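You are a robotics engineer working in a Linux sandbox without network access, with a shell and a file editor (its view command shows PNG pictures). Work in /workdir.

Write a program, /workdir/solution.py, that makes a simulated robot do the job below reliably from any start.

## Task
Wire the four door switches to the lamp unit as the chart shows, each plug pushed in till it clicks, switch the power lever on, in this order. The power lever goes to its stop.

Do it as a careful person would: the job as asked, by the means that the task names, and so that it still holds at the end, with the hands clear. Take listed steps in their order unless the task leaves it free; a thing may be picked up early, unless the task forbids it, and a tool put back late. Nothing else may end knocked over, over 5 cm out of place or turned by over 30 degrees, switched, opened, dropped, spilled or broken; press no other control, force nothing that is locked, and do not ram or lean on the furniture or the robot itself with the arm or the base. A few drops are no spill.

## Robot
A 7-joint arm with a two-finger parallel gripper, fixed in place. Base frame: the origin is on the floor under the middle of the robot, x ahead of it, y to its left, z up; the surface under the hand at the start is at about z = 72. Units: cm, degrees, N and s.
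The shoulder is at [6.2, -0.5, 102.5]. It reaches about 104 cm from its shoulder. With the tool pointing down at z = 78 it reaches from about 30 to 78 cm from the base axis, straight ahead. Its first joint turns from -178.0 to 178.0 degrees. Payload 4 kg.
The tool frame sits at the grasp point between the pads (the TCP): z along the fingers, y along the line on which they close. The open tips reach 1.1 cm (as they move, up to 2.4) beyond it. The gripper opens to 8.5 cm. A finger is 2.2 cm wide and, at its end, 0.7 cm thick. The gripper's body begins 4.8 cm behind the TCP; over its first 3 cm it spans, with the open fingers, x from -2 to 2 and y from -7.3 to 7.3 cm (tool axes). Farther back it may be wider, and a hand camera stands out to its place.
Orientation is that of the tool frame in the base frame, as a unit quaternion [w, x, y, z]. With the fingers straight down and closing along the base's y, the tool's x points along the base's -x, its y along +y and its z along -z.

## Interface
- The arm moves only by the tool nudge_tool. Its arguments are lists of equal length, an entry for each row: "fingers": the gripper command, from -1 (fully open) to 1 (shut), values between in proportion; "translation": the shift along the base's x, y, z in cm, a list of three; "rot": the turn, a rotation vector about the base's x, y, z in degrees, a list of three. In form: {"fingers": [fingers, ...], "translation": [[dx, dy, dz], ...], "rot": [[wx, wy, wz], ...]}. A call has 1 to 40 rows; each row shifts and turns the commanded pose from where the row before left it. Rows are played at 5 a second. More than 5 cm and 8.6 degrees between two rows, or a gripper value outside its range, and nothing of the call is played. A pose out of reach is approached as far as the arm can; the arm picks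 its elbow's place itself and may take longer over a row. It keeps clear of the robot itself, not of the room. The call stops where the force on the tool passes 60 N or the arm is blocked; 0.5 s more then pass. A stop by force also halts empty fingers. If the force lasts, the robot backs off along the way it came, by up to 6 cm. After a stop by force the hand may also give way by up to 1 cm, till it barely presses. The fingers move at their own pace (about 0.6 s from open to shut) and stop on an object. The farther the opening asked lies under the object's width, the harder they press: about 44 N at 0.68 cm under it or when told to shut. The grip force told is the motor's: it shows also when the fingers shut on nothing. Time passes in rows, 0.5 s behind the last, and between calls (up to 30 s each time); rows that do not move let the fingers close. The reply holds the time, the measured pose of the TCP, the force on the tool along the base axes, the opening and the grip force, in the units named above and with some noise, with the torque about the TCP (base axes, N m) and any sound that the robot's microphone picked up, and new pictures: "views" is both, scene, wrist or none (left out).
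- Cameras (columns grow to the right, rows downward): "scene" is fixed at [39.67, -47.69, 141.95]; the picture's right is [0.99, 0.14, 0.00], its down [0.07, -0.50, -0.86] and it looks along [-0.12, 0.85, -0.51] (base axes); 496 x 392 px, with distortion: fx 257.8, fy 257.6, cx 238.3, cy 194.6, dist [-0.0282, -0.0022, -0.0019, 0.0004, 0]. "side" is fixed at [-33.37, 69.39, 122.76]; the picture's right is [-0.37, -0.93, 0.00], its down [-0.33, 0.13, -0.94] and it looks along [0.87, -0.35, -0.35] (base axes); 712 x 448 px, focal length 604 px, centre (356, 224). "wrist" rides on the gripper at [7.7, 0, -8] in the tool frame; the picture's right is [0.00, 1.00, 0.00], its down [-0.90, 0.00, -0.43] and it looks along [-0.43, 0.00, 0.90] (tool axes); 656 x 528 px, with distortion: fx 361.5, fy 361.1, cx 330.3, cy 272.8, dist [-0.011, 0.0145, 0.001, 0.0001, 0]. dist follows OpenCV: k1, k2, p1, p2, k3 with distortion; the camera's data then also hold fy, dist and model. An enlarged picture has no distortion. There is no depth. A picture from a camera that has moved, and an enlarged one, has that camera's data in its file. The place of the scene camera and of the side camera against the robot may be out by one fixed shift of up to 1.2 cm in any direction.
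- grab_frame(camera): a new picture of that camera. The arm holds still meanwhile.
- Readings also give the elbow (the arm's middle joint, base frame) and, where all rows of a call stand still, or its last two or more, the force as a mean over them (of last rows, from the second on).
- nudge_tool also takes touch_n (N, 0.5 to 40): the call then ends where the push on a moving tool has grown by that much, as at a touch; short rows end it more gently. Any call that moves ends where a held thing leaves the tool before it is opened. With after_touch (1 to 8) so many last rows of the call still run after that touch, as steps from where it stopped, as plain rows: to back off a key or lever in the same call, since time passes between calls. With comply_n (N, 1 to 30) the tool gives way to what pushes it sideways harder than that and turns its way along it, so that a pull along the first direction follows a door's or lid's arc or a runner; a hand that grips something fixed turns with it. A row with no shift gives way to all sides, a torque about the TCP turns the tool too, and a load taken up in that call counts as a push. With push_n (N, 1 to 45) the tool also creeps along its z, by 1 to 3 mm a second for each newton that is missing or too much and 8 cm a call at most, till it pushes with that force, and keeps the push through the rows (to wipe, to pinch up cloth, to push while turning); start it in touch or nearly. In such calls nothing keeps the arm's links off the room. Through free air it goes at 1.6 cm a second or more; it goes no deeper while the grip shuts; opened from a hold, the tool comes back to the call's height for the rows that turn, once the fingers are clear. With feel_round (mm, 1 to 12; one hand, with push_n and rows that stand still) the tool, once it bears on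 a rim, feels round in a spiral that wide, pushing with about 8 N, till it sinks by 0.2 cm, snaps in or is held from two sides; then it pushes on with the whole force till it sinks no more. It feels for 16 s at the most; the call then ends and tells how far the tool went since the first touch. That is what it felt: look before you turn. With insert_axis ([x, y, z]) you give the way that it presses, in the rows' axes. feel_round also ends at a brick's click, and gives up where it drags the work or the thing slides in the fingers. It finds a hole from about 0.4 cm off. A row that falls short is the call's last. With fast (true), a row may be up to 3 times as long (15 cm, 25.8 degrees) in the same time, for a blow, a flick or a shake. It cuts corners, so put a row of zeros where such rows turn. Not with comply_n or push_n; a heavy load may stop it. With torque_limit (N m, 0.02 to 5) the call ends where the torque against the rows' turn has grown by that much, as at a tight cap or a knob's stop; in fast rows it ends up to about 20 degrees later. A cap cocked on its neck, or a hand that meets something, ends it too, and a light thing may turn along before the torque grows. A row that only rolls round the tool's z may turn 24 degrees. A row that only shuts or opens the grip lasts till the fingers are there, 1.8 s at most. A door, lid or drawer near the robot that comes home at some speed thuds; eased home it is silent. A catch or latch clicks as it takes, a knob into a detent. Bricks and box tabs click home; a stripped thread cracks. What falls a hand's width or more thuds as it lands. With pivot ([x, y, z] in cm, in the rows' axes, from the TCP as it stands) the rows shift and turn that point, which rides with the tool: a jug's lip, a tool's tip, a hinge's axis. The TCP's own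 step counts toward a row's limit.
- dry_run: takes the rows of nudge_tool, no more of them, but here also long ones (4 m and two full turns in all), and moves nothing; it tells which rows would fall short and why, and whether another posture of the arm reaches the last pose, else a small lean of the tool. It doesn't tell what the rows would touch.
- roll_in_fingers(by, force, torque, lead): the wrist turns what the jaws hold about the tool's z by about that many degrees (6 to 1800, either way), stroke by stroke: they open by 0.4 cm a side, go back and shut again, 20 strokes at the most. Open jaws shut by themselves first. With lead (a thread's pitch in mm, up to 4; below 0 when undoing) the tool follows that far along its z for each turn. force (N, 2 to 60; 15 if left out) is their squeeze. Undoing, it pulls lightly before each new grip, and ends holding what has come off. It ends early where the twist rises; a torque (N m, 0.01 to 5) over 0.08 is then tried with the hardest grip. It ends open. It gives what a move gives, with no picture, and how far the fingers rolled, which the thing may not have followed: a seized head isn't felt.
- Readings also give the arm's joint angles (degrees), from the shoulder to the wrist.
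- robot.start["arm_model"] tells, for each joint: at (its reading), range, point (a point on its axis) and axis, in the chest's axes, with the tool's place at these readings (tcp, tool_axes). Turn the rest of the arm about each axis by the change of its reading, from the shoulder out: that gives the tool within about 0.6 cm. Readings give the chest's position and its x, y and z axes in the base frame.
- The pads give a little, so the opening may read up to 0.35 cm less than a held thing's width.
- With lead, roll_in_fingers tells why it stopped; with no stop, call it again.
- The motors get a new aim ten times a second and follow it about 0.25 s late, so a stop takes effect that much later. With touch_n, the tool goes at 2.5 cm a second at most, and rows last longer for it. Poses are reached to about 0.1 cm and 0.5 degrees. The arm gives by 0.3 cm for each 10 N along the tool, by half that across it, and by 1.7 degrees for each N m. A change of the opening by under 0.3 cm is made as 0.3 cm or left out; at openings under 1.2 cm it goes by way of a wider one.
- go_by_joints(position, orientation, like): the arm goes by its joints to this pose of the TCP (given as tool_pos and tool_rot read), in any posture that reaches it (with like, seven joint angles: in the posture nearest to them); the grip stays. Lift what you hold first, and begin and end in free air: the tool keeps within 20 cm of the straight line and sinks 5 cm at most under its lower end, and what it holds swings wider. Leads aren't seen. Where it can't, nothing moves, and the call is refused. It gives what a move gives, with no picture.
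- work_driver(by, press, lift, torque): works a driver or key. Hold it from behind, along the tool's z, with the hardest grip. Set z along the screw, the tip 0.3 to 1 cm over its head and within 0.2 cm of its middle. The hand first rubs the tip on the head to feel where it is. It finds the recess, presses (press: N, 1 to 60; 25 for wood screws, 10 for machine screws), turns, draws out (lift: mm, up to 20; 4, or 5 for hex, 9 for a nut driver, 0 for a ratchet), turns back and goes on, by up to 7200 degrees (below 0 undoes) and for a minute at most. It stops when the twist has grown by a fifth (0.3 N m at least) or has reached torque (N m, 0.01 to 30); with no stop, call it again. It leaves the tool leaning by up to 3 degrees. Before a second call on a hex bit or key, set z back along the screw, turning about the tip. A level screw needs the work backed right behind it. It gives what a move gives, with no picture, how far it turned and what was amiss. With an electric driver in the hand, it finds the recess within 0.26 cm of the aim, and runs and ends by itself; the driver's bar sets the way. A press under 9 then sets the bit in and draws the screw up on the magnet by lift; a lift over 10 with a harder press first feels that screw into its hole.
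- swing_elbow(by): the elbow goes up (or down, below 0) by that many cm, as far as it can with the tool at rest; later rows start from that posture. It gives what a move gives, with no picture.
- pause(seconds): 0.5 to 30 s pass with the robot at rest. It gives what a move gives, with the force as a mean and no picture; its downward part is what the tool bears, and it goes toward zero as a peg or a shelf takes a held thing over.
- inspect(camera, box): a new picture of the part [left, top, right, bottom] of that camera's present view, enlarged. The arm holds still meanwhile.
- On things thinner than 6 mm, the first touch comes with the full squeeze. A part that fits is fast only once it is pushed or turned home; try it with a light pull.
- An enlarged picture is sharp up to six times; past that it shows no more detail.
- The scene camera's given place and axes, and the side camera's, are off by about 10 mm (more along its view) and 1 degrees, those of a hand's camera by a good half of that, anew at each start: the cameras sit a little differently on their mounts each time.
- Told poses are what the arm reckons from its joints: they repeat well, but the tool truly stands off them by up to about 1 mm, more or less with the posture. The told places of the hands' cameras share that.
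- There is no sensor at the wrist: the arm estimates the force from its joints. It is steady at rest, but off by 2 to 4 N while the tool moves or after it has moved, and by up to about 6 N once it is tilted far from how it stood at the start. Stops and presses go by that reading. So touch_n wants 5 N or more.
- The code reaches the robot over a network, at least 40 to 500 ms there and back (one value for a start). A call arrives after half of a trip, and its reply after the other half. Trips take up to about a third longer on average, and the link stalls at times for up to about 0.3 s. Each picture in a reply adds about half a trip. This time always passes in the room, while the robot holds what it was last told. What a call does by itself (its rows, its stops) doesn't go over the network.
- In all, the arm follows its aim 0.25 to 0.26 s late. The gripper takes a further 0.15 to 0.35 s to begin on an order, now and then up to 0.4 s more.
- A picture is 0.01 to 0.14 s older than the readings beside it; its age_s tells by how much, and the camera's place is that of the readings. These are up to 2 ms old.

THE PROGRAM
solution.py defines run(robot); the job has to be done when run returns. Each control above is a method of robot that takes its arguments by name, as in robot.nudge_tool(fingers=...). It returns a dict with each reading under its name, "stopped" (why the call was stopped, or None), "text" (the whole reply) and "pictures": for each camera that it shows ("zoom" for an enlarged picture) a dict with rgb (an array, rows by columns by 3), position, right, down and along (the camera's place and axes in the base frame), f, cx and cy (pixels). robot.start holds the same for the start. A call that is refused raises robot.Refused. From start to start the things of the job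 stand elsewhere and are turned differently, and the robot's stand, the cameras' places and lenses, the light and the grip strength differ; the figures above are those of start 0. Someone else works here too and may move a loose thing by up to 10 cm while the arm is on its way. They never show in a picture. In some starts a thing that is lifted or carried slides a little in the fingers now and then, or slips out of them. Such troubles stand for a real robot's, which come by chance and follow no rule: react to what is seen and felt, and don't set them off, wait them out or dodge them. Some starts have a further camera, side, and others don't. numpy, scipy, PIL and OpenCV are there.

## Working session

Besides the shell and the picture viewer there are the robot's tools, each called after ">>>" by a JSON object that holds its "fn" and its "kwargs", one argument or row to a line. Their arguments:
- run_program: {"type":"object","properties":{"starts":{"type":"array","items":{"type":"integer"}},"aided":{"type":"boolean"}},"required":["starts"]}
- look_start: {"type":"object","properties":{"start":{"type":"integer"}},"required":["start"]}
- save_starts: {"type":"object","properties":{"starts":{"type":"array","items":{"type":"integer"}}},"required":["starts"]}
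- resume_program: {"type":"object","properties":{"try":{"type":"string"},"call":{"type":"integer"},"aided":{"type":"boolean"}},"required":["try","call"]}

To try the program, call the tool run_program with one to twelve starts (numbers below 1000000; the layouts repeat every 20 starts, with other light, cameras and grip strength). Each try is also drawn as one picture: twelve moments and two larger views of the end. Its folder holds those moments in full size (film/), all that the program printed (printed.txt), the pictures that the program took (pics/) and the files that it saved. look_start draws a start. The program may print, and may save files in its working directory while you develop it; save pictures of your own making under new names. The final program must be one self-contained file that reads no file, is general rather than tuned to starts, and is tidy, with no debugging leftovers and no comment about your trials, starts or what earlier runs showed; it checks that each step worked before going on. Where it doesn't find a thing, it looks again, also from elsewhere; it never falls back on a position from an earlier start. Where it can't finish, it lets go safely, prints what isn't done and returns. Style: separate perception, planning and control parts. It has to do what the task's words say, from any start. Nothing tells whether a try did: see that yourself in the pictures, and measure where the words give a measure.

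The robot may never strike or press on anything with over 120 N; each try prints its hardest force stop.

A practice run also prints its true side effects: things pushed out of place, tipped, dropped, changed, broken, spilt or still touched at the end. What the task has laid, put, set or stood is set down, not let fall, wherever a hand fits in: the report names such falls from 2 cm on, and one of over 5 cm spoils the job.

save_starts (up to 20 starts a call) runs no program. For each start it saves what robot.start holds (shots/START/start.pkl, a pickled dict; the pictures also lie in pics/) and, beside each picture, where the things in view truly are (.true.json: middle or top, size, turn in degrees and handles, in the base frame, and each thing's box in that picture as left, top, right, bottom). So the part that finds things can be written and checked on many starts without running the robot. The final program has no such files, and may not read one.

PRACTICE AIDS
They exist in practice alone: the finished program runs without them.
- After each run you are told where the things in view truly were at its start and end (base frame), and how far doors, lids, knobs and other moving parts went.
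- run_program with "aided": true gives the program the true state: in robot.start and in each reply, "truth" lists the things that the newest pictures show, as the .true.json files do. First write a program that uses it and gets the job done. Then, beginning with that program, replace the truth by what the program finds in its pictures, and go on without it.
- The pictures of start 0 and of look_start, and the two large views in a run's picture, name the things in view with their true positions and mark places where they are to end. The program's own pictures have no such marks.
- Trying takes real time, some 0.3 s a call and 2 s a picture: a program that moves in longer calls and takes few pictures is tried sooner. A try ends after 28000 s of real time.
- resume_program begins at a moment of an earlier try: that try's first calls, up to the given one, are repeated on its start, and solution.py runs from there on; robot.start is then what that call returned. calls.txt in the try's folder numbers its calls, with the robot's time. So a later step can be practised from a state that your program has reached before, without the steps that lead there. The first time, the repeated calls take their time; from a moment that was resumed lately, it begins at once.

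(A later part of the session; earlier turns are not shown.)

```bash
cd /workdir; grep -n "trial" src/*.py; sed -i 's/\btrial\b/varied_station/g' src/p2_station.py; grep -n "varied_station" src/p2_station.py; sed -n '/^def calibrate/,/^def /p' src/p2_station.py
```

```text
src/p2_station.py:115:        trial, rows = varied(change), []
src/p2_station.py:117:            view = View(shot, trial)
src/p2_station.py:118:            points = {index: trial.socket(name, index) for index in pixels}
115:        varied_station, rows = varied(change), []
117:            view = View(shot, varied_station)
118:            points = {index: varied_station.socket(name, index) for index in pixels}
def calibrate(station, shots):
    """Refine the station from shots of the sockets, two frontal ones first; also tells the misfit in cm."""
    for batch, slack in ((shots[:2], 2.4), (shots[:2], 1.0), (shots, 1.0), (shots, 0.3)):
        sightings = []
        for view, name in product([View(shot, station) for shot in batch], station.boxes):
            holes = find_sockets(view, station.boxes[name], slack)
            if len(holes) >= (2 if slack < 1.5 else 3):
                sightings.append((view.shot, name, {index: view.project(point) for index, point in holes.items()}))
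        if not sightings:
            return station, np.inf
        station, misfit = adjust(station, sightings)
    enough = all(sum(name == box for _, name, _ in sightings) >= 3 for box in station.boxes)
    return station, misfit if enough else np.inf


def colour_cast(view):
```

```bash
cd /workdir; sed -i 's/\bvaried_station\b/guess/g' src/p2_station.py; sed -n 104,130p src/p2_station.py; dev/build.sh final; awk 'length>120' solution.py; cp -r src dev/src_loop; md5sum solution.py
```

```text
    return replace(station, frame=frame, boxes=boxes, edge=lamp.inner(vec(0, station.edge))[1])


def adjust(station, sightings):
    """Fit the boxes' frames, the table's height and the camera's mount to sightings of the sockets."""
    def varied(change):
        boxes = {name: Frame(box.origin + vec(x, y, change[6]), box.yaw + yaw)
                 for (name, box), (x, y, yaw) in zip(station.boxes.items(), change[7:].reshape(-1, 3))}
        return replace(station, boxes=boxes, mount=station.mount + change[:6])

    def misses(change):
        guess, rows = varied(change), []
        for shot, name, pixels in sightings:
            view = View(shot, guess)
            points = {index: guess.socket(name, index) for index in pixels}
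            rows += [(view.project(points[i]) - pixels[i]) / view.scale(points[i]) for i in pixels]
        return np.concatenate(rows)

    def with_priors(change):
        mount = (station.mount + change[:6]) / [0.6, 0.6, 0.6, 0.012, 0.012, 0.012]
        return np.concatenate([misses(change), 0.02 * mount, 0.02 * change[6:7], 0.001 * change[7:]])

    change = np.zeros(7 + 3 * len(station.boxes))
    for softness in (0.5, 0.15):
        change = least_squares(with_priors, change, loss="cauchy", f_scale=softness, x_scale="jac").x
    return centred_on_lamp(varied(change)), np.percentile(np.abs(misses(change)), 80)

2102 solution.py
02939f11a415838afc0542a77a8b7f3e  solution.py
```

>>> {"fn": "run_program", "kwargs": {
  "starts": [2000,2001,2002,2003,2004,2005,2006,2007,2008,2009]
}}

```text
start 2000: the program ran to its end; ended at 998 s after 358 calls; force stops 0; side effects: none; picture: runs/053_start2000/film.png
truly, at the start (base frame, cm): green test lead middle [64.9, 34.7, 72.2]; green plug middle [64.3, 46.6, 72.6], turned -9.0 degrees; green plug middle [68.9, 45.9, 72.6], turned -9.0 degrees; red test lead middle [38.9, 42.1, 72.2]; red plug middle [29.3, 49.2, 72.6], turned 52.0 degrees; red plug middle [30.6, 50.3, 72.6], turned 52.0 degrees; white test lead middle [34.1, 35.9, 72.2]; white plug middle [45.7, 33.1, 72.6], turned -121.0 degrees; white plug middle [43.6, 28.5, 72.6], turned -114.0 degrees; yellow test lead middle [35.8, 63.6, 72.3]; yellow plug middle [43.0, 68.2, 72.6], turned -29.0 degrees; yellow plug middle [47.0, 66.0, 72.6], turned -29.0 degrees; power lever middle [50.6, 37.4, 81.1], turned to -22.0 degrees (shut -22.0, open 22.0); round mirror knob middle [12.4, 59.7, 72.8], turned -45.0 degrees
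truly, at the end (base frame, cm): green test lead middle [32.2, 38.9, 74.2]; green plug middle [29.2, 54.6, 76.2], turned -45.0 degrees; green plug middle [47.6, 36.3, 76.2], turned -45.0 degrees; red test lead middle [37.9, 37.2, 75.0]; red plug middle [32.0, 51.8, 76.2], turned 135.0 degrees; red plug middle [53.2, 30.6, 76.2], turned 135.0 degrees; white test lead middle [32.6, 36.2, 73.3]; white plug middle [34.9, 49.0, 76.2], turned -45.0 degrees; white plug middle [44.8, 39.1, 76.2], turned -45.0 degrees; yellow test lead middle [36.6, 36.7, 74.4]; yellow plug middle [50.4, 33.4, 76.2], turned -45.0 degrees; yellow plug middle [37.7, 46.2, 76.2], turned -45.0 degrees; power lever middle [51.5, 36.4, 81.1], turned to 22.0 degrees (shut -22.0, open 22.0); scrap tray middle [67.9, 17.0, 74.0], turned -45.0 degrees; wiring chart middle [65.6, 71.4, 85.3], turned -43.0 degrees
truly, parts that move: power lever turns from -22 (shut) to 22 (open) degrees: -22 at the start, -22 to 22 on the way, 22 at the end

start 2001: the program ran to its end; ended at 741 s after 256 calls; force stops 0; side effects: none; picture: runs/053_start2001/film.png
truly, at the start (base frame, cm): green test lead middle [52.1, 29.7, 72.2]; green plug middle [58.7, 40.1, 72.6], turned -56.0 degrees; green plug middle [61.3, 36.3, 72.6], turned -56.0 degrees; red test lead middle [16.5, 39.1, 72.2]; red plug middle [9.2, 48.6, 72.6], turned 27.0 degrees; red plug middle [13.3, 50.7, 72.6], turned 27.0 degrees; white test lead middle [32.2, 28.3, 72.2]; white plug middle [36.5, 17.2, 72.6], turned -170.0 degrees; white plug middle [32.0, 16.4, 72.6], turned -170.0 degrees; yellow test lead middle [16.0, 63.5, 72.2]; yellow plug middle [25.3, 71.3, 72.6], turned -69.0 degrees; yellow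 plug middle [27.0, 67.0, 72.6], turned -69.0 degrees; power lever middle [40.0, 33.9, 81.1], turned to -22.0 degrees (shut -22.0, open 22.0); round mirror knob middle [1.8, 56.2, 72.8], turned -45.0 degrees; green unlock button middle [-2.8, 60.1, 73.0], turned -51.0 degrees
truly, at the end (base frame, cm): green test lead middle [22.0, 35.1, 74.1]; green plug middle [18.6, 51.1, 76.2], turned -45.0 degrees; green plug middle [37.0, 32.7, 76.2], turned -45.0 degrees; red test lead middle [26.6, 32.3, 73.9]; red plug middle [21.4, 48.3, 76.2], turned -45.0 degrees; red plug middle [42.6, 27.1, 76.2], turned -45.0 degrees; white test lead middle [26.2, 34.5, 73.4]; white plug middle [34.2, 35.6, 76.2], turned -45.0 degrees; white plug middle [24.3, 45.5, 76.2], turned -45.0 degrees; yellow test lead middle [29.1, 29.5, 74.2]; yellow plug middle [39.8, 29.9, 76.2], turned -45.0 degrees; yellow plug middle [27.1, 42.6, 76.2], turned -45.0 degrees; power lever middle [40.9, 32.9, 81.1], turned to 22.0 degrees (shut -22.0, open 22.0); scrap tray middle [57.3, 13.4, 74.0], turned -45.0 degrees; wiring chart middle [52.3, 69.2, 85.3], turned -40.0 degrees
truly, parts that move: power lever turns from -22 (shut) to 22 (open) degrees: -22 at the start, -22 to 22 on the way, 22 at the end

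start 2002: the program ran to its end; ended at 842 s after 266 calls; force stops 0; side effects: none; picture: runs/053_start2002/film.png
truly, at the start (base frame, cm): green test lead middle [70.7, 26.6, 72.2]; green plug middle [80.2, 32.7, 72.6], turned -58.0 degrees; green plug middle [82.6, 28.8, 72.6], turned -58.0 degrees; red test lead middle [46.9, 38.1, 72.2]; red plug middle [36.7, 42.8, 72.6], turned 67.0 degrees; red plug middle [38.5, 47.0, 72.6], turned 67.0 degrees; white test lead middle [48.8, 27.6, 72.2]; white plug middle [59.5, 22.3, 72.6], turned -127.0 degrees; white plug middle [56.7, 18.7, 72.6], turned -127.0 degrees; yellow test lead middle [26.5, 55.3, 72.2]; yellow plug middle [31.5, 66.1, 72.6], turned -36.0 degrees; yellow plug middle [35.3, 63.4, 72.6], turned -36.0 degrees; power lever middle [57.6, 37.4, 81.1], turned to -22.0 degrees (shut -22.0, open 22.0)
truly, at the end (base frame, cm): green test lead middle [40.4, 40.6, 74.8]; green plug middle [54.7, 36.3, 76.2], turned -45.0 degrees; green plug middle [36.3, 54.6, 76.2], turned -45.0 degrees; red test lead middle [44.0, 36.0, 74.2]; red plug middle [39.1, 51.8, 76.2], turned -45.0 degrees; red plug middle [60.3, 30.6, 76.2], turned -45.0 degrees; white test lead middle [43.1, 37.8, 73.4]; white plug middle [51.8, 39.1, 76.2], turned -45.0 degrees; white plug middle [41.9, 49.0, 76.2], turned -45.0 degrees; yellow test lead middle [43.3, 32.7, 73.8]; yellow plug middle [44.7, 46.1, 76.2], turned -45.0 degrees; yellow plug middle [57.5, 33.4, 76.2], turned -45.0 degrees; power lever middle [58.6, 36.4, 81.1], turned to 22.0 degrees (shut -22.0, open 22.0); scrap tray middle [75.0, 17.0, 74.0], turned -45.0 degrees; wiring chart middle [72.3, 63.7, 85.3], turned -43.0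 degrees
truly, parts that move: power lever turns from -22 (shut) to 22 (open) degrees: -22 at the start, -22 to 22 on the way, 22 at the end

start 2003: the program ran to its end; ended at 816 s after 256 calls; force stops 0; side effects: none; picture: runs/053_start2003/film.png
truly, at the start (base frame, cm): green test lead middle [61.0, 23.2, 72.3]; green plug middle [61.9, 34.9, 72.6], turned -40.0 degrees; green plug middle [65.5, 32.0, 72.6], turned -40.0 degrees; red test lead middle [20.7, 36.0, 72.2]; red plug middle [13.6, 45.6, 72.6], turned 26.0 degrees; red plug middle [17.7, 47.6, 72.6], turned 26.0 degrees; white test lead middle [37.6, 33.2, 72.2]; white plug middle [45.8, 24.2, 72.6], turned -159.0 degrees; white plug middle [41.5, 22.5, 72.6], turned -159.0 degrees; yellow test lead middle [30.4, 56.8, 72.2]; yellow plug middle [39.4, 63.3, 72.6], turned -51.0 degrees; yellow plug middle [42.3, 59.7, 72.6], turned -51.0 degrees; power lever middle [50.6, 30.3, 81.1], turned to -22.0 degrees (shut -22.0, open 22.0); round mirror knob middle [12.4, 52.7, 72.8], turned -45.0 degrees; green unlock button middle [7.8, 56.6, 73.0], turned -51.0 degrees; white guide frame middle [13.1, 64.0, 74.1], turned -47.0 degrees
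truly, at the end (base frame, cm): green test lead middle [33.3, 31.5, 74.3]; green plug middle [29.2, 47.6, 76.2], turned -45.0 degrees; green plug middle [47.6, 29.2, 76.2], turned -45.0 degrees; red test lead middle [37.2, 28.8, 73.9]; red plug middle [32.0, 44.7, 76.2], turned -45.0 degrees; red plug middle [53.2, 23.5, 76.2], turned -45.0 degrees; white test lead middle [37.4, 31.2, 73.4]; white plug middle [44.8, 32.0, 76.2], turned -45.0 degrees; white plug middle [34.9, 41.9, 76.2], turned -45.0 degrees; yellow test lead middle [35.8, 26.5, 73.9]; yellow plug middle [37.7, 39.1, 76.2], turned -45.0 degrees; yellow plug middle [50.4, 26.4, 76.2], turned -45.0 degrees; power lever middle [51.5, 29.3, 81.1], turned to 22.0 degrees (shut -22.0, open 22.0); wiring chart middle [70.7, 52.5, 85.3], turned -37.0 degrees; scrap tray middle [67.9, 9.9, 74.0], turned -45.0 degrees
truly, parts that move: power lever turns from -22 (shut) to 22 (open) degrees: -22 at the start, -22 to 22 on the way, 22 at the end

start 2004: the program ran to its end; ended at 913 s after 332 calls; force stops 0; side effects: none; picture: runs/053_start2004/film.png
truly, at the start (base frame, cm): green test lead middle [45.4, 29.0, 72.2]; green plug middle [53.6, 38.0, 72.6], turned -62.0 degrees; green plug middle [55.8, 34.0, 72.6], turned -62.0 degrees; red test lead middle [29.9, 51.4, 72.2]; red plug middle [20.2, 56.6, 72.6], turned 67.0 degrees; red plug middle [22.0, 60.8, 72.6], turned 67.0 degrees; white test lead middle [30.3, 39.1, 72.2]; white plug middle [39.2, 31.2, 72.6], turned -143.0 degrees; white plug middle [35.6, 28.4, 72.6], turned -143.0 degrees; yellow test lead middle [16.8, 67.6, 72.2]; yellow plug middle [22.6, 78.1, 72.6], turned -40.0 degrees; yellow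 plug middle [26.1, 75.1, 72.6], turned -40.0 degrees; power lever middle [43.5, 44.5, 81.1], turned to -22.0 degrees (shut -22.0, open 22.0)
truly, at the end (base frame, cm): green test lead middle [25.2, 45.9, 74.3]; green plug middle [22.1, 61.7, 76.2], turned -45.0 degrees; green plug middle [40.5, 43.3, 76.2], turned -45.0 degrees; red test lead middle [29.7, 43.0, 74.2]; red plug middle [25.0, 58.9, 76.2], turned -45.0 degrees; red plug middle [46.2, 37.7, 76.2], turned -45.0 degrees; white test lead middle [25.6, 43.1, 73.4]; white plug middle [27.8, 56.1, 76.2], turned -45.0 degrees; white plug middle [37.7, 46.2, 76.2], turned -45.0 degrees; yellow test lead middle [29.3, 39.6, 73.9]; yellow plug middle [30.6, 53.2, 76.2], turned -45.0 degrees; yellow plug middle [43.3, 40.5, 76.2], turned -45.0 degrees; power lever middle [44.5, 43.5, 81.1], turned to 22.0 degrees (shut -22.0, open 22.0); scrap tray middle [60.8, 24.0, 74.0], turned -45.0 degrees; wiring chart middle [52.5, 77.2, 85.3], turned -41.0 degrees
truly, parts that move: power lever turns from -22 (shut) to 22 (open) degrees: -22 at the start, -22 to 22 on the way, 22 at the end

start 2005: the program ran to its end; ended at 1122 s after 358 calls; force stops 0; side effects: none; picture: runs/053_start2005/film.png
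truly, at the start (base frame, cm): green test lead middle [65.9, 27.1, 72.2]; green plug middle [70.4, 37.5, 72.6], turned -23.0 degrees; green plug middle [74.6, 35.7, 72.6], turned -23.0 degrees; red test lead middle [29.3, 45.1, 72.2]; red plug middle [24.5, 56.0, 72.6], turned 13.0 degrees; red plug middle [29.0, 57.0, 72.6], turned 13.0 degrees; white test lead middle [43.6, 31.9, 72.2]; white plug middle [52.8, 24.3, 72.6], turned -141.0 degrees; white plug middle [49.2, 21.4, 72.6], turned -141.0 degrees; yellow test lead middle [38.1, 69.9, 72.2]; yellow plug middle [44.1, 79.5, 72.6], turned -31.0 degrees; yellow plug middle [48.1, 77.1, 72.6], turned -31.0 degrees; power lever middle [54.1, 40.9, 81.1], turned to -22.0 degrees (shut -22.0, open 22.0)
truly, at the end (base frame, cm): green test lead middle [37.0, 43.9, 74.6]; green plug middle [51.1, 39.8, 76.2], turned -45.0 degrees; green plug middle [32.7, 58.2, 76.2], turned -45.0 degrees; red test lead middle [40.6, 39.3, 74.3]; red plug middle [35.6, 55.4, 76.2], turned -45.0 degrees; red plug middle [56.8, 34.1, 76.2], turned -45.0 degrees; white test lead middle [35.5, 40.3, 73.4]; white plug middle [38.4, 52.5, 76.2], turned -45.0 degrees; white plug middle [48.3, 42.6, 76.2], turned -45.0 degrees; yellow test lead middle [40.5, 39.2, 73.6]; yellow plug middle [54.0, 37.0, 76.2], turned -45.0 degrees; yellow plug middle [41.2, 49.7, 76.2], turned -45.0 degrees; power lever middle [55.1, 40.0, 81.1], turned to 22.0 degrees (shut -22.0, open 22.0); wiring chart middle [70.4, 63.5, 85.3], turned -45.0 degrees; scrap tray middle [71.4, 20.5, 74.0], turned -45.0 degrees
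truly, parts that move: power lever turns from -22 (shut) to 22 (open) degrees: -22 at the start, -22 to 22 on the way, 22 at the end

start 2006: the program ran to its end; ended at 708 s after 240 calls; force stops 0; side effects: none; picture: runs/053_start2006/film.png
truly, at the start (base frame, cm): green test lead middle [60.1, 26.0, 72.2]; green plug middle [65.3, 34.0, 72.6], turned -13.0 degrees; green plug middle [69.7, 33.0, 72.6], turned -13.0 degrees; red test lead middle [12.9, 43.4, 72.2]; red plug middle [8.4, 54.5, 72.6], turned 11.0 degrees; red plug middle [12.9, 55.4, 72.6], turned 11.0 degrees; white test lead middle [30.7, 33.0, 72.2]; white plug middle [37.3, 23.1, 72.6], turned -157.0 degrees; white plug middle [33.1, 21.4, 72.6], turned -157.0 degrees; yellow test lead middle [20.2, 65.4, 72.2]; yellow plug middle [29.8, 72.8, 72.6], turned -71.0 degrees; yellow plug middle [31.4, 68.5, 72.6], turned -71.0 degrees; power lever middle [43.5, 37.4, 81.1], turned to -22.0 degrees (shut -22.0, open 22.0); scrap tray middle [60.8, 17.0, 74.0], turned -45.0 degrees
truly, at the end (base frame, cm): green test lead middle [24.8, 39.6, 74.1]; green plug middle [22.1, 54.6, 76.2], turned -45.0 degrees; green plug middle [40.5, 36.3, 76.2], turned -45.0 degrees; red test lead middle [30.0, 35.8, 74.1]; red plug middle [25.0, 51.8, 76.2], turned -45.0 degrees; red plug middle [46.2, 30.6, 76.2], turned -45.0 degrees; white test lead middle [24.9, 36.9, 73.3]; white plug middle [27.8, 49.0, 76.2], turned -45.0 degrees; white plug middle [37.7, 39.1, 76.2], turned -45.0 degrees; yellow test lead middle [32.8, 33.1, 74.1]; yellow plug middle [43.3, 33.4, 76.2], turned -45.0 degrees; yellow plug middle [30.6, 46.2, 76.2], turned -45.0 degrees; power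 lever middle [44.5, 36.4, 81.1], turned to 22.0 degrees (shut -22.0, open 22.0); wiring chart middle [66.8, 59.9, 85.3], turned -38.0 degrees; scrap tray middle [60.8, 17.0, 74.0], turned -45.0 degrees
truly, parts that move: power lever turns from -22 (shut) to 22 (open) degrees: -22 at the start, -22 to 22 on the way, 22 at the end

start 2007: the program ran to its end; ended at 774 s after 263 calls; force stops 0; side effects: none; picture: runs/053_start2007/film.png
truly, at the start (base frame, cm): green test lead middle [65.3, 34.9, 72.2]; green plug middle [73.8, 43.2, 72.6], turned -57.0 degrees; green plug middle [76.3, 39.4, 72.6], turned -57.0 degrees; red test lead middle [38.0, 50.6, 72.2]; red plug middle [26.0, 50.5, 72.6], turned 80.0 degrees; red plug middle [26.9, 55.0, 72.6], turned 80.0 degrees; white test lead middle [41.9, 42.1, 72.2]; white plug middle [53.8, 42.3, 72.6], turned -100.0 degrees; white plug middle [53.0, 37.7, 72.6], turned -100.0 degrees; yellow test lead middle [32.9, 72.1, 72.2]; yellow plug middle [43.0, 79.0, 72.6], turned -74.0 degrees; yellow plug middle [44.2, 74.5, 72.6], turned -74.0 degrees; power lever middle [57.7, 44.5, 81.1], turned to -22.0 degrees (shut -22.0, open 22.0)
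truly, at the end (base frame, cm): green test lead middle [39.5, 45.9, 74.0]; green plug middle [36.3, 61.7, 76.2], turned -45.0 degrees; green plug middle [54.7, 43.3, 76.2], turned -45.0 degrees; red test lead middle [44.2, 42.9, 74.0]; red plug middle [39.1, 58.9, 76.2], turned -45.0 degrees; red plug middle [60.3, 37.7, 76.2], turned -45.0 degrees; white test lead middle [42.4, 45.4, 73.5]; white plug middle [51.8, 46.2, 76.2], turned -45.0 degrees; white plug middle [41.9, 56.1, 76.2], turned -45.0 degrees; yellow test lead middle [46.5, 39.9, 74.1]; yellow plug middle [57.5, 40.5, 76.2], turned -45.0 degrees; yellow plug middle [44.8, 53.2, 76.2], turned -45.0 degrees; power lever middle [58.6, 43.5, 81.1], turned to 22.0 degrees (shut -22.0, open 22.0); scrap tray middle [75.0, 24.0, 74.0], turned -45.0 degrees; wiring chart middle [73.6, 75.9, 85.3], turned -47.0 degrees
truly, parts that move: power lever turns from -22 (shut) to 22 (open) degrees: -22 at the start, -22 to 22 on the way, 22 at the end

start 2008: the program ran to its end; ended at 890 s after 282 calls; force stops 0; side effects: none; picture: runs/053_start2008/film.png
truly, at the start (base frame, cm): green test lead middle [55.8, -15.4, 72.2]; green plug middle [67.5, -13.0, 72.6], turned -90.0 degrees; green plug middle [67.5, -17.6, 72.6], turned -90.0 degrees; red test lead middle [54.1, 15.4, 72.2]; red plug middle [45.6, 23.8, 72.6], turned 34.0 degrees; red plug middle [49.4, 26.4, 72.6], turned 34.0 degrees; white test lead middle [54.9, 8.8, 72.4]; white plug middle [51.5, -2.8, 72.6], turned 148.0 degrees; white plug middle [47.6, -0.4, 72.6], turned 148.0 degrees; yellow test lead middle [58.1, 37.2, 72.2]; yellow plug middle [69.8, 39.2, 72.6], turned -91.0 degrees; yellow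 plug middle [69.7, 34.6, 72.6], turned -92.0 degrees; power lever middle [62.2, 0.7, 81.1], turned to -22.0 degrees (shut -22.0, open 22.0); scrap tray middle [60.0, -26.0, 74.0], turned -90.0 degrees
truly, at the end (base frame, cm): green test lead middle [52.1, 14.4, 74.6]; green plug middle [59.3, 2.0, 76.2], turned -90.0 degrees; green plug middle [59.3, 28.0, 76.2], turned -90.0 degrees; red test lead middle [53.9, 8.4, 73.9]; red plug middle [59.3, -6.0, 76.2], turned -90.0 degrees; red plug middle [59.3, 24.0, 76.2], turned -90.0 degrees; white test lead middle [48.5, 13.3, 73.5]; white plug middle [59.3, 20.0, 76.2], turned -90.0 degrees; white plug middle [59.3, 6.0, 76.2], turned -90.0 degrees; yellow test lead middle [48.8, 7.3, 73.7]; yellow plug middle [59.3, 16.0, 76.2], turned -90.0 degrees; yellow plug middle [59.3, -2.0, 76.2], turned -90.0 degrees; power lever middle [62.2, -0.7, 81.1], turned to 22.0 degrees (shut -22.0, open 22.0); wiring chart middle [89.6, 2.2, 85.3], turned -89.0 degrees; scrap tray middle [60.0, -26.0, 74.0], turned -90.0 degrees
truly, parts that move: power lever turns from -22 (shut) to 22 (open) degrees: -22 at the start, -22 to 22 on the way, 22 at the end

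start 2009: the program ran to its end; ended at 780 s after 249 calls; force stops 0; side effects: none; picture: runs/053_start2009/film.png
truly, at the start (base frame, cm): green test lead middle [59.3, -11.4, 72.2]; green plug middle [71.4, -12.3, 72.6], turned -114.0 degrees; green plug middle [69.6, -16.5, 72.6], turned -114.0 degrees; red test lead middle [49.3, 14.7, 72.2]; red plug middle [47.5, 26.5, 72.6], turned -2.0 degrees; red plug middle [52.1, 26.4, 72.6], turned -2.0 degrees; white test lead middle [55.6, 12.0, 72.2]; white plug middle [58.8, 0.6, 72.6], turned -175.0 degrees; white plug middle [54.3, 0.2, 72.6], turned -175.0 degrees; yellow test lead middle [55.3, 33.1, 72.2]; yellow plug middle [65.1, 39.3, 72.6], turned -62.0 degrees; yellow plug middle [67.3, 35.3, 72.6], turned -62.0 degrees; power lever middle [62.2, 0.7, 81.1], turned to -22.0 degrees (shut -22.0, open 22.0)
truly, at the end (base frame, cm): green test lead middle [50.2, 14.6, 74.3]; green plug middle [59.3, 28.0, 76.2], turned -90.0 degrees; green plug middle [59.3, 2.0, 76.2], turned -90.0 degrees; red test lead middle [51.5, 9.1, 74.3]; red plug middle [59.3, 24.0, 76.2], turned -90.0 degrees; red plug middle [59.3, -6.0, 76.2], turned -90.0 degrees; white test lead middle [51.9, 12.0, 73.5]; white plug middle [59.3, 6.0, 76.2], turned -90.0 degrees; white plug middle [59.3, 20.0, 76.2], turned -90.0 degrees; yellow test lead middle [48.8, 7.8, 73.8]; yellow plug middle [59.3, 16.0, 76.2], turned -90.0 degrees; yellow plug middle [59.3, -2.0, 76.2], turned -90.0 degrees; power lever middle [62.2, -0.7, 81.1], turned to 22.0 degrees (shut -22.0, open 22.0); wiring chart middle [92.2, 9.0, 85.3], turned -98.0 degrees; scrap tray middle [60.0, -26.0, 74.0], turned -90.0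 degrees
truly, parts that move: power lever turns from -22 (shut) to 22 (open) degrees: -22 at the start, -22 to 22 on the way, 22 at the end
```

>>> {"fn": "run_program", "kwargs": {
  "starts": [2010,2011,2012,2013,2014,2015,2016,2017,2018,2019]
}}

```text
start 2010: the program ran to its end; ended at 780 s after 263 calls; force stops 0; side effects: none; picture: runs/054_start2010/film.png
truly, at the start (base frame, cm): green test lead middle [54.0, 24.7, 72.2]; green plug middle [59.3, 34.9, 72.6], turned -31.0 degrees; green plug middle [63.3, 32.5, 72.6], turned -31.0 degrees; red test lead middle [23.3, 33.9, 72.2]; red plug middle [14.2, 41.7, 72.6], turned 39.0 degrees; red plug middle [17.8, 44.5, 72.6], turned 39.0 degrees; white test lead middle [33.1, 22.4, 72.2]; white plug middle [44.9, 23.7, 72.6], turned -95.0 degrees; white plug middle [44.5, 19.1, 72.6], turned -95.0 degrees; yellow test lead middle [22.9, 65.8, 72.2]; yellow plug middle [24.5, 77.2, 72.6], turned -11.0 degrees; yellow plug middle [29.0, 76.3, 72.6], turned -11.0 degrees; power lever middle [43.5, 37.4, 81.1], turned to -22.0 degrees (shut -22.0, open 22.0)
truly, at the end (base frame, cm): green test lead middle [25.0, 39.0, 74.0]; green plug middle [22.1, 54.7, 76.2], turned -45.0 degrees; green plug middle [40.5, 36.3, 76.2], turned -45.0 degrees; red test lead middle [30.1, 35.8, 74.1]; red plug middle [25.0, 51.8, 76.2], turned -45.0 degrees; red plug middle [46.2, 30.6, 76.2], turned -45.0 degrees; white test lead middle [24.9, 36.9, 73.4]; white plug middle [27.8, 49.0, 76.2], turned -45.0 degrees; white plug middle [37.7, 39.1, 76.2], turned -45.0 degrees; yellow test lead middle [31.6, 33.9, 73.7]; yellow plug middle [43.3, 33.4, 76.2], turned -45.0 degrees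; yellow plug middle [30.6, 46.2, 76.2], turned -45.0 degrees; power lever middle [44.5, 36.4, 81.1], turned to 22.0 degrees (shut -22.0, open 22.0); wiring chart middle [54.1, 66.3, 85.3], turned -47.0 degrees; scrap tray middle [60.8, 17.0, 74.0], turned -45.0 degrees
truly, parts that move: power lever turns from -22 (shut) to 22 (open) degrees: -22 at the start, -22 to 22 on the way, 22 at the end

start 2011: the program ran to its end; ended at 864 s after 301 calls; force stops 0; side effects: none; picture: runs/054_start2011/film.png
truly, at the start (base frame, cm): green test lead middle [50.8, 19.8, 72.2]; green plug middle [55.9, 30.5, 72.6], turned -37.0 degrees; green plug middle [59.6, 27.8, 72.6], turned -37.0 degrees; red test lead middle [26.6, 45.1, 72.2]; red plug middle [16.8, 51.4, 72.6], turned 53.0 degrees; red plug middle [19.6, 55.1, 72.6], turned 53.0 degrees; white test lead middle [26.4, 29.5, 72.2]; white plug middle [37.4, 24.9, 72.6], turned -124.0 degrees; white plug middle [34.9, 21.1, 72.6], turned -124.0 degrees; yellow test lead middle [11.4, 54.2, 72.2]; yellow plug middle [18.2, 62.6, 72.6], turned -32.0 degrees; yellow plug middle [22.1, 60.2, 72.6], turned -32.0 degrees; power lever middle [43.5, 37.4, 81.1], turned to -22.0 degrees (shut -22.0, open 22.0)
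truly, at the end (base frame, cm): green test lead middle [26.5, 40.0, 74.8]; green plug middle [40.5, 36.3, 76.2], turned -45.0 degrees; green plug middle [22.1, 54.7, 76.2], turned -45.0 degrees; red test lead middle [30.0, 35.7, 74.2]; red plug middle [25.0, 51.8, 76.2], turned -45.0 degrees; red plug middle [46.2, 30.6, 76.2], turned -45.0 degrees; white test lead middle [29.6, 38.1, 73.4]; white plug middle [37.7, 39.1, 76.2], turned -45.0 degrees; white plug middle [27.8, 49.0, 76.2], turned -45.0 degrees; yellow test lead middle [28.5, 33.9, 74.0]; yellow plug middle [30.6, 46.2, 76.2], turned -45.0 degrees; yellow plug middle [43.4, 33.4, 76.2], turned -45.0 degrees; power lever middle [44.5, 36.4, 81.1], turned to 22.0 degrees (shut -22.0, open 22.0); scrap tray middle [60.8, 17.0, 74.0], turned -45.0 degrees; wiring chart middle [56.2, 67.4, 85.3], turned -48.0 degrees
truly, parts that move: power lever turns from -22 (shut) to 22 (open) degrees: -22 at the start, -22 to 22 on the way, 22 at the end

start 2012: the program ran to its end; ended at 794 s after 274 calls; force stops 0; side effects: none; picture: runs/054_start2012/film.png
truly, at the start (base frame, cm): green test lead middle [61.1, 24.0, 72.2]; green plug middle [65.7, 34.6, 72.6], turned -26.0 degrees; green plug middle [69.8, 32.5, 72.6], turned -26.0 degrees; red test lead middle [33.1, 44.0, 72.2]; red plug middle [22.0, 48.3, 72.6], turned 58.0 degrees; red plug middle [24.4, 52.2, 72.6], turned 58.0 degrees; white test lead middle [43.7, 30.7, 72.2]; white plug middle [52.9, 23.1, 72.6], turned -141.0 degrees; white plug middle [49.3, 20.2, 72.6], turned -141.0 degrees; yellow test lead middle [25.9, 65.0, 72.2]; yellow plug middle [35.9, 72.0, 72.6], turned -74.0 degrees; yellow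 plug middle [37.2, 67.6, 72.6], turned -74.0 degrees; power lever middle [50.6, 37.4, 81.1], turned to -22.0 degrees (shut -22.0, open 22.0); scrap tray middle [67.9, 17.0, 74.0], turned -45.0 degrees
truly, at the end (base frame, cm): green test lead middle [32.1, 39.0, 74.0]; green plug middle [29.2, 54.7, 76.2], turned -45.0 degrees; green plug middle [47.6, 36.3, 76.2], turned -45.0 degrees; red test lead middle [37.1, 35.9, 73.9]; red plug middle [32.0, 51.8, 76.2], turned -45.0 degrees; red plug middle [53.3, 30.6, 76.2], turned -45.0 degrees; white test lead middle [36.1, 39.3, 73.5]; white plug middle [44.8, 39.1, 76.2], turned -45.0 degrees; white plug middle [34.9, 49.0, 76.2], turned -45.0 degrees; yellow test lead middle [36.7, 32.4, 73.6]; yellow plug middle [37.7, 46.2, 76.2], turned -45.0 degrees; yellow plug middle [50.4, 33.4, 76.2], turned -45.0 degrees; power lever middle [51.5, 36.4, 81.1], turned to 22.0 degrees (shut -22.0, open 22.0); scrap tray middle [67.9, 17.0, 74.0], turned -45.0 degrees; wiring chart middle [61.4, 70.4, 85.3], turned -41.0 degrees
truly, parts that move: power lever turns from -22 (shut) to 22 (open) degrees: -22 at the start, -22 to 22 on the way, 22 at the end

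start 2013: the program ran to its end; ended at 834 s after 309 calls; force stops 0; side effects: none; picture: runs/054_start2013/film.png
truly, at the start (base frame, cm): green test lead middle [69.1, -12.4, 72.2]; green plug middle [81.3, -11.8, 72.6], turned -106.0 degrees; green plug middle [80.0, -16.2, 72.6], turned -106.0 degrees; red test lead middle [57.2, 19.5, 72.3]; red plug middle [53.9, 31.0, 72.6], turned 5.0 degrees; red plug middle [58.5, 31.4, 72.6], turned 5.0 degrees; white test lead middle [57.1, 4.8, 72.2]; white plug middle [56.8, -7.1, 72.6], turned 167.0 degrees; white plug middle [52.3, -6.1, 72.6], turned 167.0 degrees; yellow test lead middle [75.1, 39.2, 72.2]; yellow plug middle [87.2, 40.5, 72.6], turned -103.0 degrees; yellow plug middle [86.2, 36.0, 72.6], turned -103.0 degrees; power lever middle [67.2, 0.7, 81.1], turned to -22.0 degrees (shut -22.0, open 22.0)
truly, at the end (base frame, cm): green test lead middle [55.3, 14.5, 74.1]; green plug middle [64.3, 28.0, 76.2], turned -90.0 degrees; green plug middle [64.3, 2.0, 76.2], turned -90.0 degrees; red test lead middle [56.5, 9.2, 74.2]; red plug middle [64.3, 24.0, 76.2], turned -90.0 degrees; red plug middle [64.3, -6.0, 76.2], turned -90.0 degrees; white test lead middle [56.9, 12.1, 73.5]; white plug middle [64.3, 6.0, 76.2], turned -90.0 degrees; white plug middle [64.3, 20.0, 76.2], turned -90.0 degrees; yellow test lead middle [56.2, 5.5, 73.9]; yellow plug middle [64.3, -2.0, 76.2], turned -90.0 degrees; yellow plug middle [64.3, 16.0, 76.2], turned -90.0 degrees; power lever middle [67.2, -0.7, 81.1], turned to 22.0 degrees (shut -22.0, open 22.0); scrap tray middle [65.0, -26.0, 74.0], turned -90.0 degrees; wiring chart middle [101.3, 13.4, 85.3], turned -94.0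 degrees
truly, parts that move: power lever turns from -22 (shut) to 22 (open) degrees: -22 at the start, -22 to 22 on the way, 22 at the end

start 2014: the program ran to its end; ended at 885 s after 290 calls; force stops 0; side effects: none; picture: runs/054_start2014/film.png
truly, at the start (base frame, cm): green test lead middle [61.4, 26.8, 73.3]; green plug middle [67.4, 34.2, 72.6], turned -50.0 degrees; green plug middle [70.3, 30.7, 72.6], turned -50.0 degrees; red test lead middle [24.3, 43.6, 72.2]; red plug middle [16.7, 52.8, 72.6], turned 28.0 degrees; red plug middle [20.7, 55.0, 72.6], turned 28.0 degrees; white test lead middle [49.8, 30.9, 72.2]; white plug middle [58.7, 23.0, 72.6], turned -143.0 degrees; white plug middle [55.0, 20.2, 72.6], turned -143.0 degrees; yellow test lead middle [31.7, 66.3, 72.3]; yellow plug middle [41.6, 71.9, 72.6], turned -61.0 degrees; yellow plug middle [43.8, 67.8, 72.6], turned -61.0 degrees; power lever middle [54.1, 40.9, 81.1], turned to -22.0 degrees (shut -22.0, open 22.0); round mirror knob middle [15.9, 63.3, 72.8], turned -45.0 degrees
truly, at the end (base frame, cm): green test lead middle [37.9, 44.7, 74.8]; green plug middle [51.1, 39.8, 76.2], turned -45.0 degrees; green plug middle [32.7, 58.2, 76.2], turned -45.0 degrees; red test lead middle [40.5, 39.3, 74.2]; red plug middle [35.6, 55.3, 76.2], turned -45.0 degrees; red plug middle [56.8, 34.1, 76.2], turned -45.0 degrees; white test lead middle [35.6, 40.3, 73.4]; white plug middle [38.4, 52.5, 76.2], turned -45.0 degrees; white plug middle [48.3, 42.6, 76.2], turned -45.0 degrees; yellow test lead middle [39.0, 37.8, 73.9]; yellow plug middle [41.2, 49.7, 76.2], turned -45.0 degrees; yellow plug middle [54.0, 37.0, 76.2], turned -45.0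 degrees; power lever middle [55.1, 40.0, 81.1], turned to 22.0 degrees (shut -22.0, open 22.0); scrap tray middle [71.4, 20.5, 74.0], turned -45.0 degrees; wiring chart middle [71.1, 68.7, 85.3], turned -34.0 degrees
truly, parts that move: power lever turns from -22 (shut) to 22 (open) degrees: -22 at the start, -22 to 22 on the way, 22 at the end

start 2015: the program ran to its end; ended at 809 s after 301 calls; force stops 0; side effects: none; picture: runs/054_start2015/film.png
truly, at the start (base frame, cm): green test lead middle [65.8, 35.8, 72.3]; green plug middle [65.5, 47.4, 72.6], turned -43.0 degrees; green plug middle [68.9, 44.3, 72.6], turned -43.0 degrees; red test lead middle [30.8, 39.6, 72.3]; red plug middle [22.1, 47.7, 72.6], turned 36.0 degrees; red plug middle [25.8, 50.5, 72.6], turned 37.0 degrees; white test lead middle [39.1, 36.4, 72.3]; white plug middle [51.0, 37.1, 72.6], turned -98.0 degrees; white plug middle [50.4, 32.5, 72.6], turned -98.0 degrees; yellow test lead middle [34.9, 70.1, 72.2]; yellow plug middle [42.5, 79.2, 72.6], turned -51.0 degrees; yellow plug middle [45.4, 75.7, 72.6], turned -51.0 degrees; power lever middle [54.1, 40.9, 81.1], turned to -22.0 degrees (shut -22.0, open 22.0)
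truly, at the end (base frame, cm): green test lead middle [37.2, 42.2, 74.5]; green plug middle [32.7, 58.2, 76.2], turned -45.0 degrees; green plug middle [51.1, 39.8, 76.2], turned -45.0 degrees; red test lead middle [42.4, 41.1, 75.4]; red plug middle [56.8, 34.1, 76.2], turned 135.0 degrees; red plug middle [35.6, 55.4, 76.2], turned 135.0 degrees; white test lead middle [39.2, 40.3, 73.5]; white plug middle [48.3, 42.6, 76.2], turned -45.0 degrees; white plug middle [38.4, 52.5, 76.2], turned -45.0 degrees; yellow test lead middle [39.8, 36.2, 73.8]; yellow plug middle [41.2, 49.7, 76.2], turned -45.0 degrees; yellow plug middle [54.0, 37.0, 76.2], turned -45.0 degrees; power lever middle [55.1, 40.0, 81.1], turned to 22.0 degrees (shut -22.0, open 22.0); scrap tray middle [71.4, 20.5, 74.0], turned -45.0 degrees; wiring chart middle [76.2, 62.6, 85.3], turned -37.0 degrees
truly, parts that move: power lever turns from -22 (shut) to 22 (open) degrees: -22 at the start, -22 to 22 on the way, 22 at the end

start 2016: the program ran to its end; ended at 877 s after 298 calls; force stops 0; side effects: none; picture: runs/054_start2016/film.png
truly, at the start (base frame, cm): green test lead middle [51.7, 17.7, 72.2]; green plug middle [58.0, 27.8, 72.6], turned -43.0 degrees; green plug middle [61.3, 24.6, 72.6], turned -43.0 degrees; red test lead middle [31.4, 40.1, 72.2]; red plug middle [20.8, 44.7, 72.6], turned 63.0 degrees; red plug middle [22.9, 48.8, 72.6], turned 63.0 degrees; white test lead middle [29.5, 26.5, 72.2]; white plug middle [41.1, 23.6, 72.6], turned -115.0 degrees; white plug middle [39.1, 19.4, 72.6], turned -115.0 degrees; yellow test lead middle [25.4, 68.9, 72.2]; yellow plug middle [34.0, 77.6, 72.6], turned -76.0 degrees; yellow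 plug middle [35.1, 73.2, 72.6], turned -76.0 degrees; power lever middle [47.0, 33.8, 81.1], turned to -22.0 degrees (shut -22.0, open 22.0); round mirror knob middle [8.9, 56.2, 72.8], turned -45.0 degrees
truly, at the end (base frame, cm): green test lead middle [28.6, 35.4, 74.1]; green plug middle [25.7, 51.1, 76.2], turned -45.0 degrees; green plug middle [44.1, 32.7, 76.2], turned -45.0 degrees; red test lead middle [33.4, 32.3, 74.2]; red plug middle [28.5, 48.3, 76.2], turned -45.0 degrees; red plug middle [49.7, 27.1, 76.2], turned -45.0 degrees; white test lead middle [28.7, 33.0, 73.4]; white plug middle [31.3, 45.5, 76.2], turned -45.0 degrees; white plug middle [41.2, 35.6, 76.2], turned -45.0 degrees; yellow test lead middle [34.5, 28.0, 73.8]; yellow plug middle [34.2, 42.6, 76.2], turned -45.0 degrees; yellow plug middle [46.9, 29.9, 76.2], turned -45.0 degrees; power lever middle [48.0, 32.9, 81.1], turned to 22.0 degrees (shut -22.0, open 22.0); wiring chart middle [68.5, 56.8, 85.3], turned -32.0 degrees; scrap tray middle [64.3, 13.4, 74.0], turned -45.0 degrees
truly, parts that move: power lever turns from -22 (shut) to 22 (open) degrees: -22 at the start, -22 to 22 on the way, 22 at the end

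start 2017: the program ran to its end; ended at 759 s after 254 calls; force stops 0; side effects: none; picture: runs/054_start2017/film.png
truly, at the start (base frame, cm): green test lead middle [67.1, 36.6, 72.2]; green plug middle [68.8, 48.6, 72.6], turned -26.0 degrees; green plug middle [72.9, 46.6, 72.6], turned -26.0 degrees; red test lead middle [33.4, 50.0, 72.2]; red plug middle [21.5, 50.4, 72.6], turned 77.0 degrees; red plug middle [22.5, 54.9, 72.6], turned 77.0 degrees; white test lead middle [45.1, 34.8, 72.2]; white plug middle [55.2, 28.5, 72.6], turned -133.0 degrees; white plug middle [52.1, 25.2, 72.6], turned -133.0 degrees; yellow test lead middle [34.3, 66.2, 72.3]; yellow plug middle [40.0, 71.7, 72.6], turned -9.0 degrees; yellow plug middle [44.5, 71.0, 72.6], turned -9.0 degrees; power lever middle [54.1, 40.9, 81.1], turned to -22.0 degrees (shut -22.0, open 22.0)
truly, at the end (base frame, cm): green test lead middle [35.8, 42.3, 74.4]; green plug middle [32.7, 58.2, 76.2], turned -45.0 degrees; green plug middle [51.1, 39.8, 76.2], turned -45.0 degrees; red test lead middle [40.6, 39.3, 74.3]; red plug middle [35.6, 55.4, 76.2], turned -45.0 degrees; red plug middle [56.8, 34.2, 76.2], turned -45.0 degrees; white test lead middle [39.3, 40.8, 73.4]; white plug middle [48.3, 42.6, 76.2], turned -45.0 degrees; white plug middle [38.4, 52.5, 76.2], turned -45.0 degrees; yellow test lead middle [39.0, 39.1, 74.3]; yellow plug middle [41.2, 49.7, 76.2], turned -45.0 degrees; yellow plug middle [53.9, 37.0, 76.2], turned -45.0 degrees; power lever middle [55.1, 40.0, 81.1], turned to 22.0 degrees (shut -22.0, open 22.0); scrap tray middle [71.4, 20.5, 74.0], turned -45.0 degrees; wiring chart middle [62.3, 78.0, 85.3], turned -37.0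 degrees
truly, parts that move: power lever turns from -22 (shut) to 22 (open) degrees: -22 at the start, -22 to 22 on the way, 22 at the end

start 2018: the program ran to its end; ended at 934 s after 307 calls; force stops 0; side effects: none; picture: runs/054_start2018/film.png
truly, at the start (base frame, cm): green test lead middle [58.3, 31.4, 72.2]; green plug middle [68.3, 37.9, 72.6], turned -68.0 degrees; green plug middle [70.0, 33.7, 72.6], turned -68.0 degrees; red test lead middle [29.3, 44.4, 72.2]; red plug middle [17.4, 45.3, 72.6], turned 75.0 degrees; red plug middle [18.6, 49.7, 72.6], turned 75.0 degrees; white test lead middle [28.1, 37.4, 72.2]; white plug middle [40.0, 36.8, 72.6], turned -104.0 degrees; white plug middle [38.9, 32.4, 72.6], turned -104.0 degrees; yellow test lead middle [31.3, 67.2, 72.3]; yellow plug middle [38.9, 68.5, 72.6], turned -44.0 degrees; yellow plug middle [42.2, 65.3, 72.6], turned -44.0 degrees; power lever middle [47.0, 40.9, 81.1], turned to -22.0 degrees (shut -22.0, open 22.0)
truly, at the end (base frame, cm): green test lead middle [30.1, 43.4, 74.6]; green plug middle [44.1, 39.8, 76.2], turned -45.0 degrees; green plug middle [25.7, 58.2, 76.2], turned -45.0 degrees; red test lead middle [33.5, 39.3, 74.3]; red plug middle [28.5, 55.4, 76.2], turned -45.0 degrees; red plug middle [49.7, 34.1, 76.2], turned -45.0 degrees; white test lead middle [28.6, 40.2, 73.4]; white plug middle [31.3, 52.5, 76.2], turned -45.0 degrees; white plug middle [41.2, 42.6, 76.2], turned -45.0 degrees; yellow test lead middle [34.7, 41.7, 75.3]; yellow plug middle [46.9, 37.0, 76.2], turned -45.0 degrees; yellow plug middle [34.2, 49.7, 76.2], turned -45.0 degrees; power lever middle [48.0, 40.0, 81.1], turned to 22.0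 degrees (shut -22.0, open 22.0); scrap tray middle [64.4, 20.5, 74.0], turned -45.0 degrees; wiring chart middle [58.6, 72.7, 85.3], turned -39.0 degrees
truly, parts that move: power lever turns from -22 (shut) to 22 (open) degrees: -22 at the start, -22 to 22 on the way, 22 at the end

start 2019: the program ran to its end; ended at 798 s after 270 calls; force stops 0; side effects: none; picture: runs/054_start2019/film.png
truly, at the start (base frame, cm): green test lead middle [45.6, 30.1, 72.2]; green plug middle [54.5, 38.1, 72.6], turned -59.0 degrees; green plug middle [56.9, 34.1, 72.6], turned -59.0 degrees; red test lead middle [25.3, 40.2, 72.3]; red plug middle [13.8, 43.8, 72.6], turned 61.0 degrees; red plug middle [16.1, 47.8, 72.6], turned 60.0 degrees; white test lead middle [34.1, 35.8, 72.3]; white plug middle [40.8, 25.9, 72.7], turned -157.0 degrees; white plug middle [36.4, 24.1, 72.6], turned -158.0 degrees; yellow test lead middle [12.8, 65.2, 72.2]; yellow plug middle [19.0, 75.4, 72.6], turned -42.0 degrees; yellow plug middle [22.4, 72.3, 72.6], turned -42.0 degrees; power lever middle [40.0, 40.9, 81.1], turned to -22.0 degrees (shut -22.0, open 22.0); scrap tray middle [57.3, 20.5, 74.0], turned -45.0 degrees; brass thumb nut middle [72.6, 8.0, 76.5], turned -45.0 degrees; new nest middle [75.3, 5.3, 74.4], turned -45.0 degrees
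truly, at the end (base frame, cm): green test lead middle [21.6, 42.3, 74.3]; green plug middle [18.6, 58.2, 76.2], turned -45.0 degrees; green plug middle [37.0, 39.8, 76.2], turned -45.0 degrees; red test lead middle [27.2, 40.4, 74.5]; red plug middle [42.6, 34.2, 76.2], turned -45.0 degrees; red plug middle [21.4, 55.4, 76.2], turned -45.0 degrees; white test lead middle [26.7, 41.1, 73.4]; white plug middle [34.2, 42.6, 76.2], turned -45.0 degrees; white plug middle [24.3, 52.5, 76.2], turned -45.0 degrees; yellow test lead middle [25.7, 36.2, 73.8]; yellow plug middle [27.1, 49.7, 76.2], turned -45.0 degrees; yellow plug middle [39.8, 37.0, 76.2], turned -45.0 degrees; power lever middle [40.9, 40.0, 81.1], turned to 22.0 degrees (shut -22.0, open 22.0); wiring chart middle [53.2, 67.2, 85.3], turned -42.0 degrees; scrap tray middle [57.3, 20.5, 74.0], turned -45.0 degrees
truly, parts that move: power lever turns from -22 (shut) to 22 (open) degrees: -22 at the start, -22 to 22 on the way, 22 at the end
```

```bash
cd /workdir; ls runs/054_start2015 runs/054_start2015/pics | head -20; sed -n '60,66p' runs/054_start2015/calls.txt | cut -c1-260; for d in runs/053* runs/054*; do echo "$d printed=$(wc -c < $d/printed.txt) $(grep -o -i -E 'snap|pop|thud|left the|slip' $d/calls.txt | sort | uniq -c | tr '\n' ' ')"; done; ls dev
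```

```text
runs/054_start2015:
calls.txt
film
film.png
pics
printed.txt
solution.py

runs/054_start2015/pics:
000_scene.json
000_scene.png
000_side.json
000_side.png
000_wrist.json
000_wrist.png
008_wrist.json
008_wrist.png
011_wrist.json
011_wrist.png
015_wrist.json
60 83.5 s nudge_tool
61 85.9 s nudge_tool
62 87.9 s nudge_tool
63 89.9 s nudge_tool
64 112.7 s nudge_tool
65 137.0 s nudge_tool
66 139.8 s nudge_tool
runs/053_start2000 printed=0 
runs/053_start2001 printed=0 
runs/053_start2002 printed=0 
runs/053_start2003 printed=0 
runs/053_start2004 printed=0 
runs/053_start2005 printed=0 
runs/053_start2006 printed=0 
runs/053_start2007 printed=0 
runs/053_start2008 printed=0 
runs/053_start2009 printed=0 
runs/054_start2010 printed=0 
runs/054_start2011 printed=0 
runs/054_start2012 printed=0 
runs/054_start2013 printed=0 
runs/054_start2014 printed=0 
runs/054_start2015 printed=0 
runs/054_start2016 printed=0 
runs/054_start2017 printed=0 
runs/054_start2018 printed=0 
runs/054_start2019 printed=0 
a.png
aimerr.py
at.py
b.png
build.sh
calib.py
debug.py
depths.py
detect.py
e1.py
e2.py
e3.py
e4.py
e5.py
ed.py
exp.py
g1.py
g2.py
geo.py
head.py
held.pkl
held.py
kin.py
last.sh
lay.py
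lib.py
loops.py
m0.png
m1.png
m2.png
m3.png
m4.png
mont.py
ov.py
pics.py
push.py
pushes.py
replay.py
seat.py
show.py
side.py
sl.sh
slides.py
snaps.py
src_24of24
src_before_regrip
src_loop
src_lowcarry
src_pre_loop
src_turnover
src_unaided10
sts.pkl
summ.py
t1.py
t10.py
t11.py
t2.py
t3.py
t4.py
t5.py
t6.py
t7.py
t8.py
t9.py
tilt.py
truth.py
var.json
x0.npy
```

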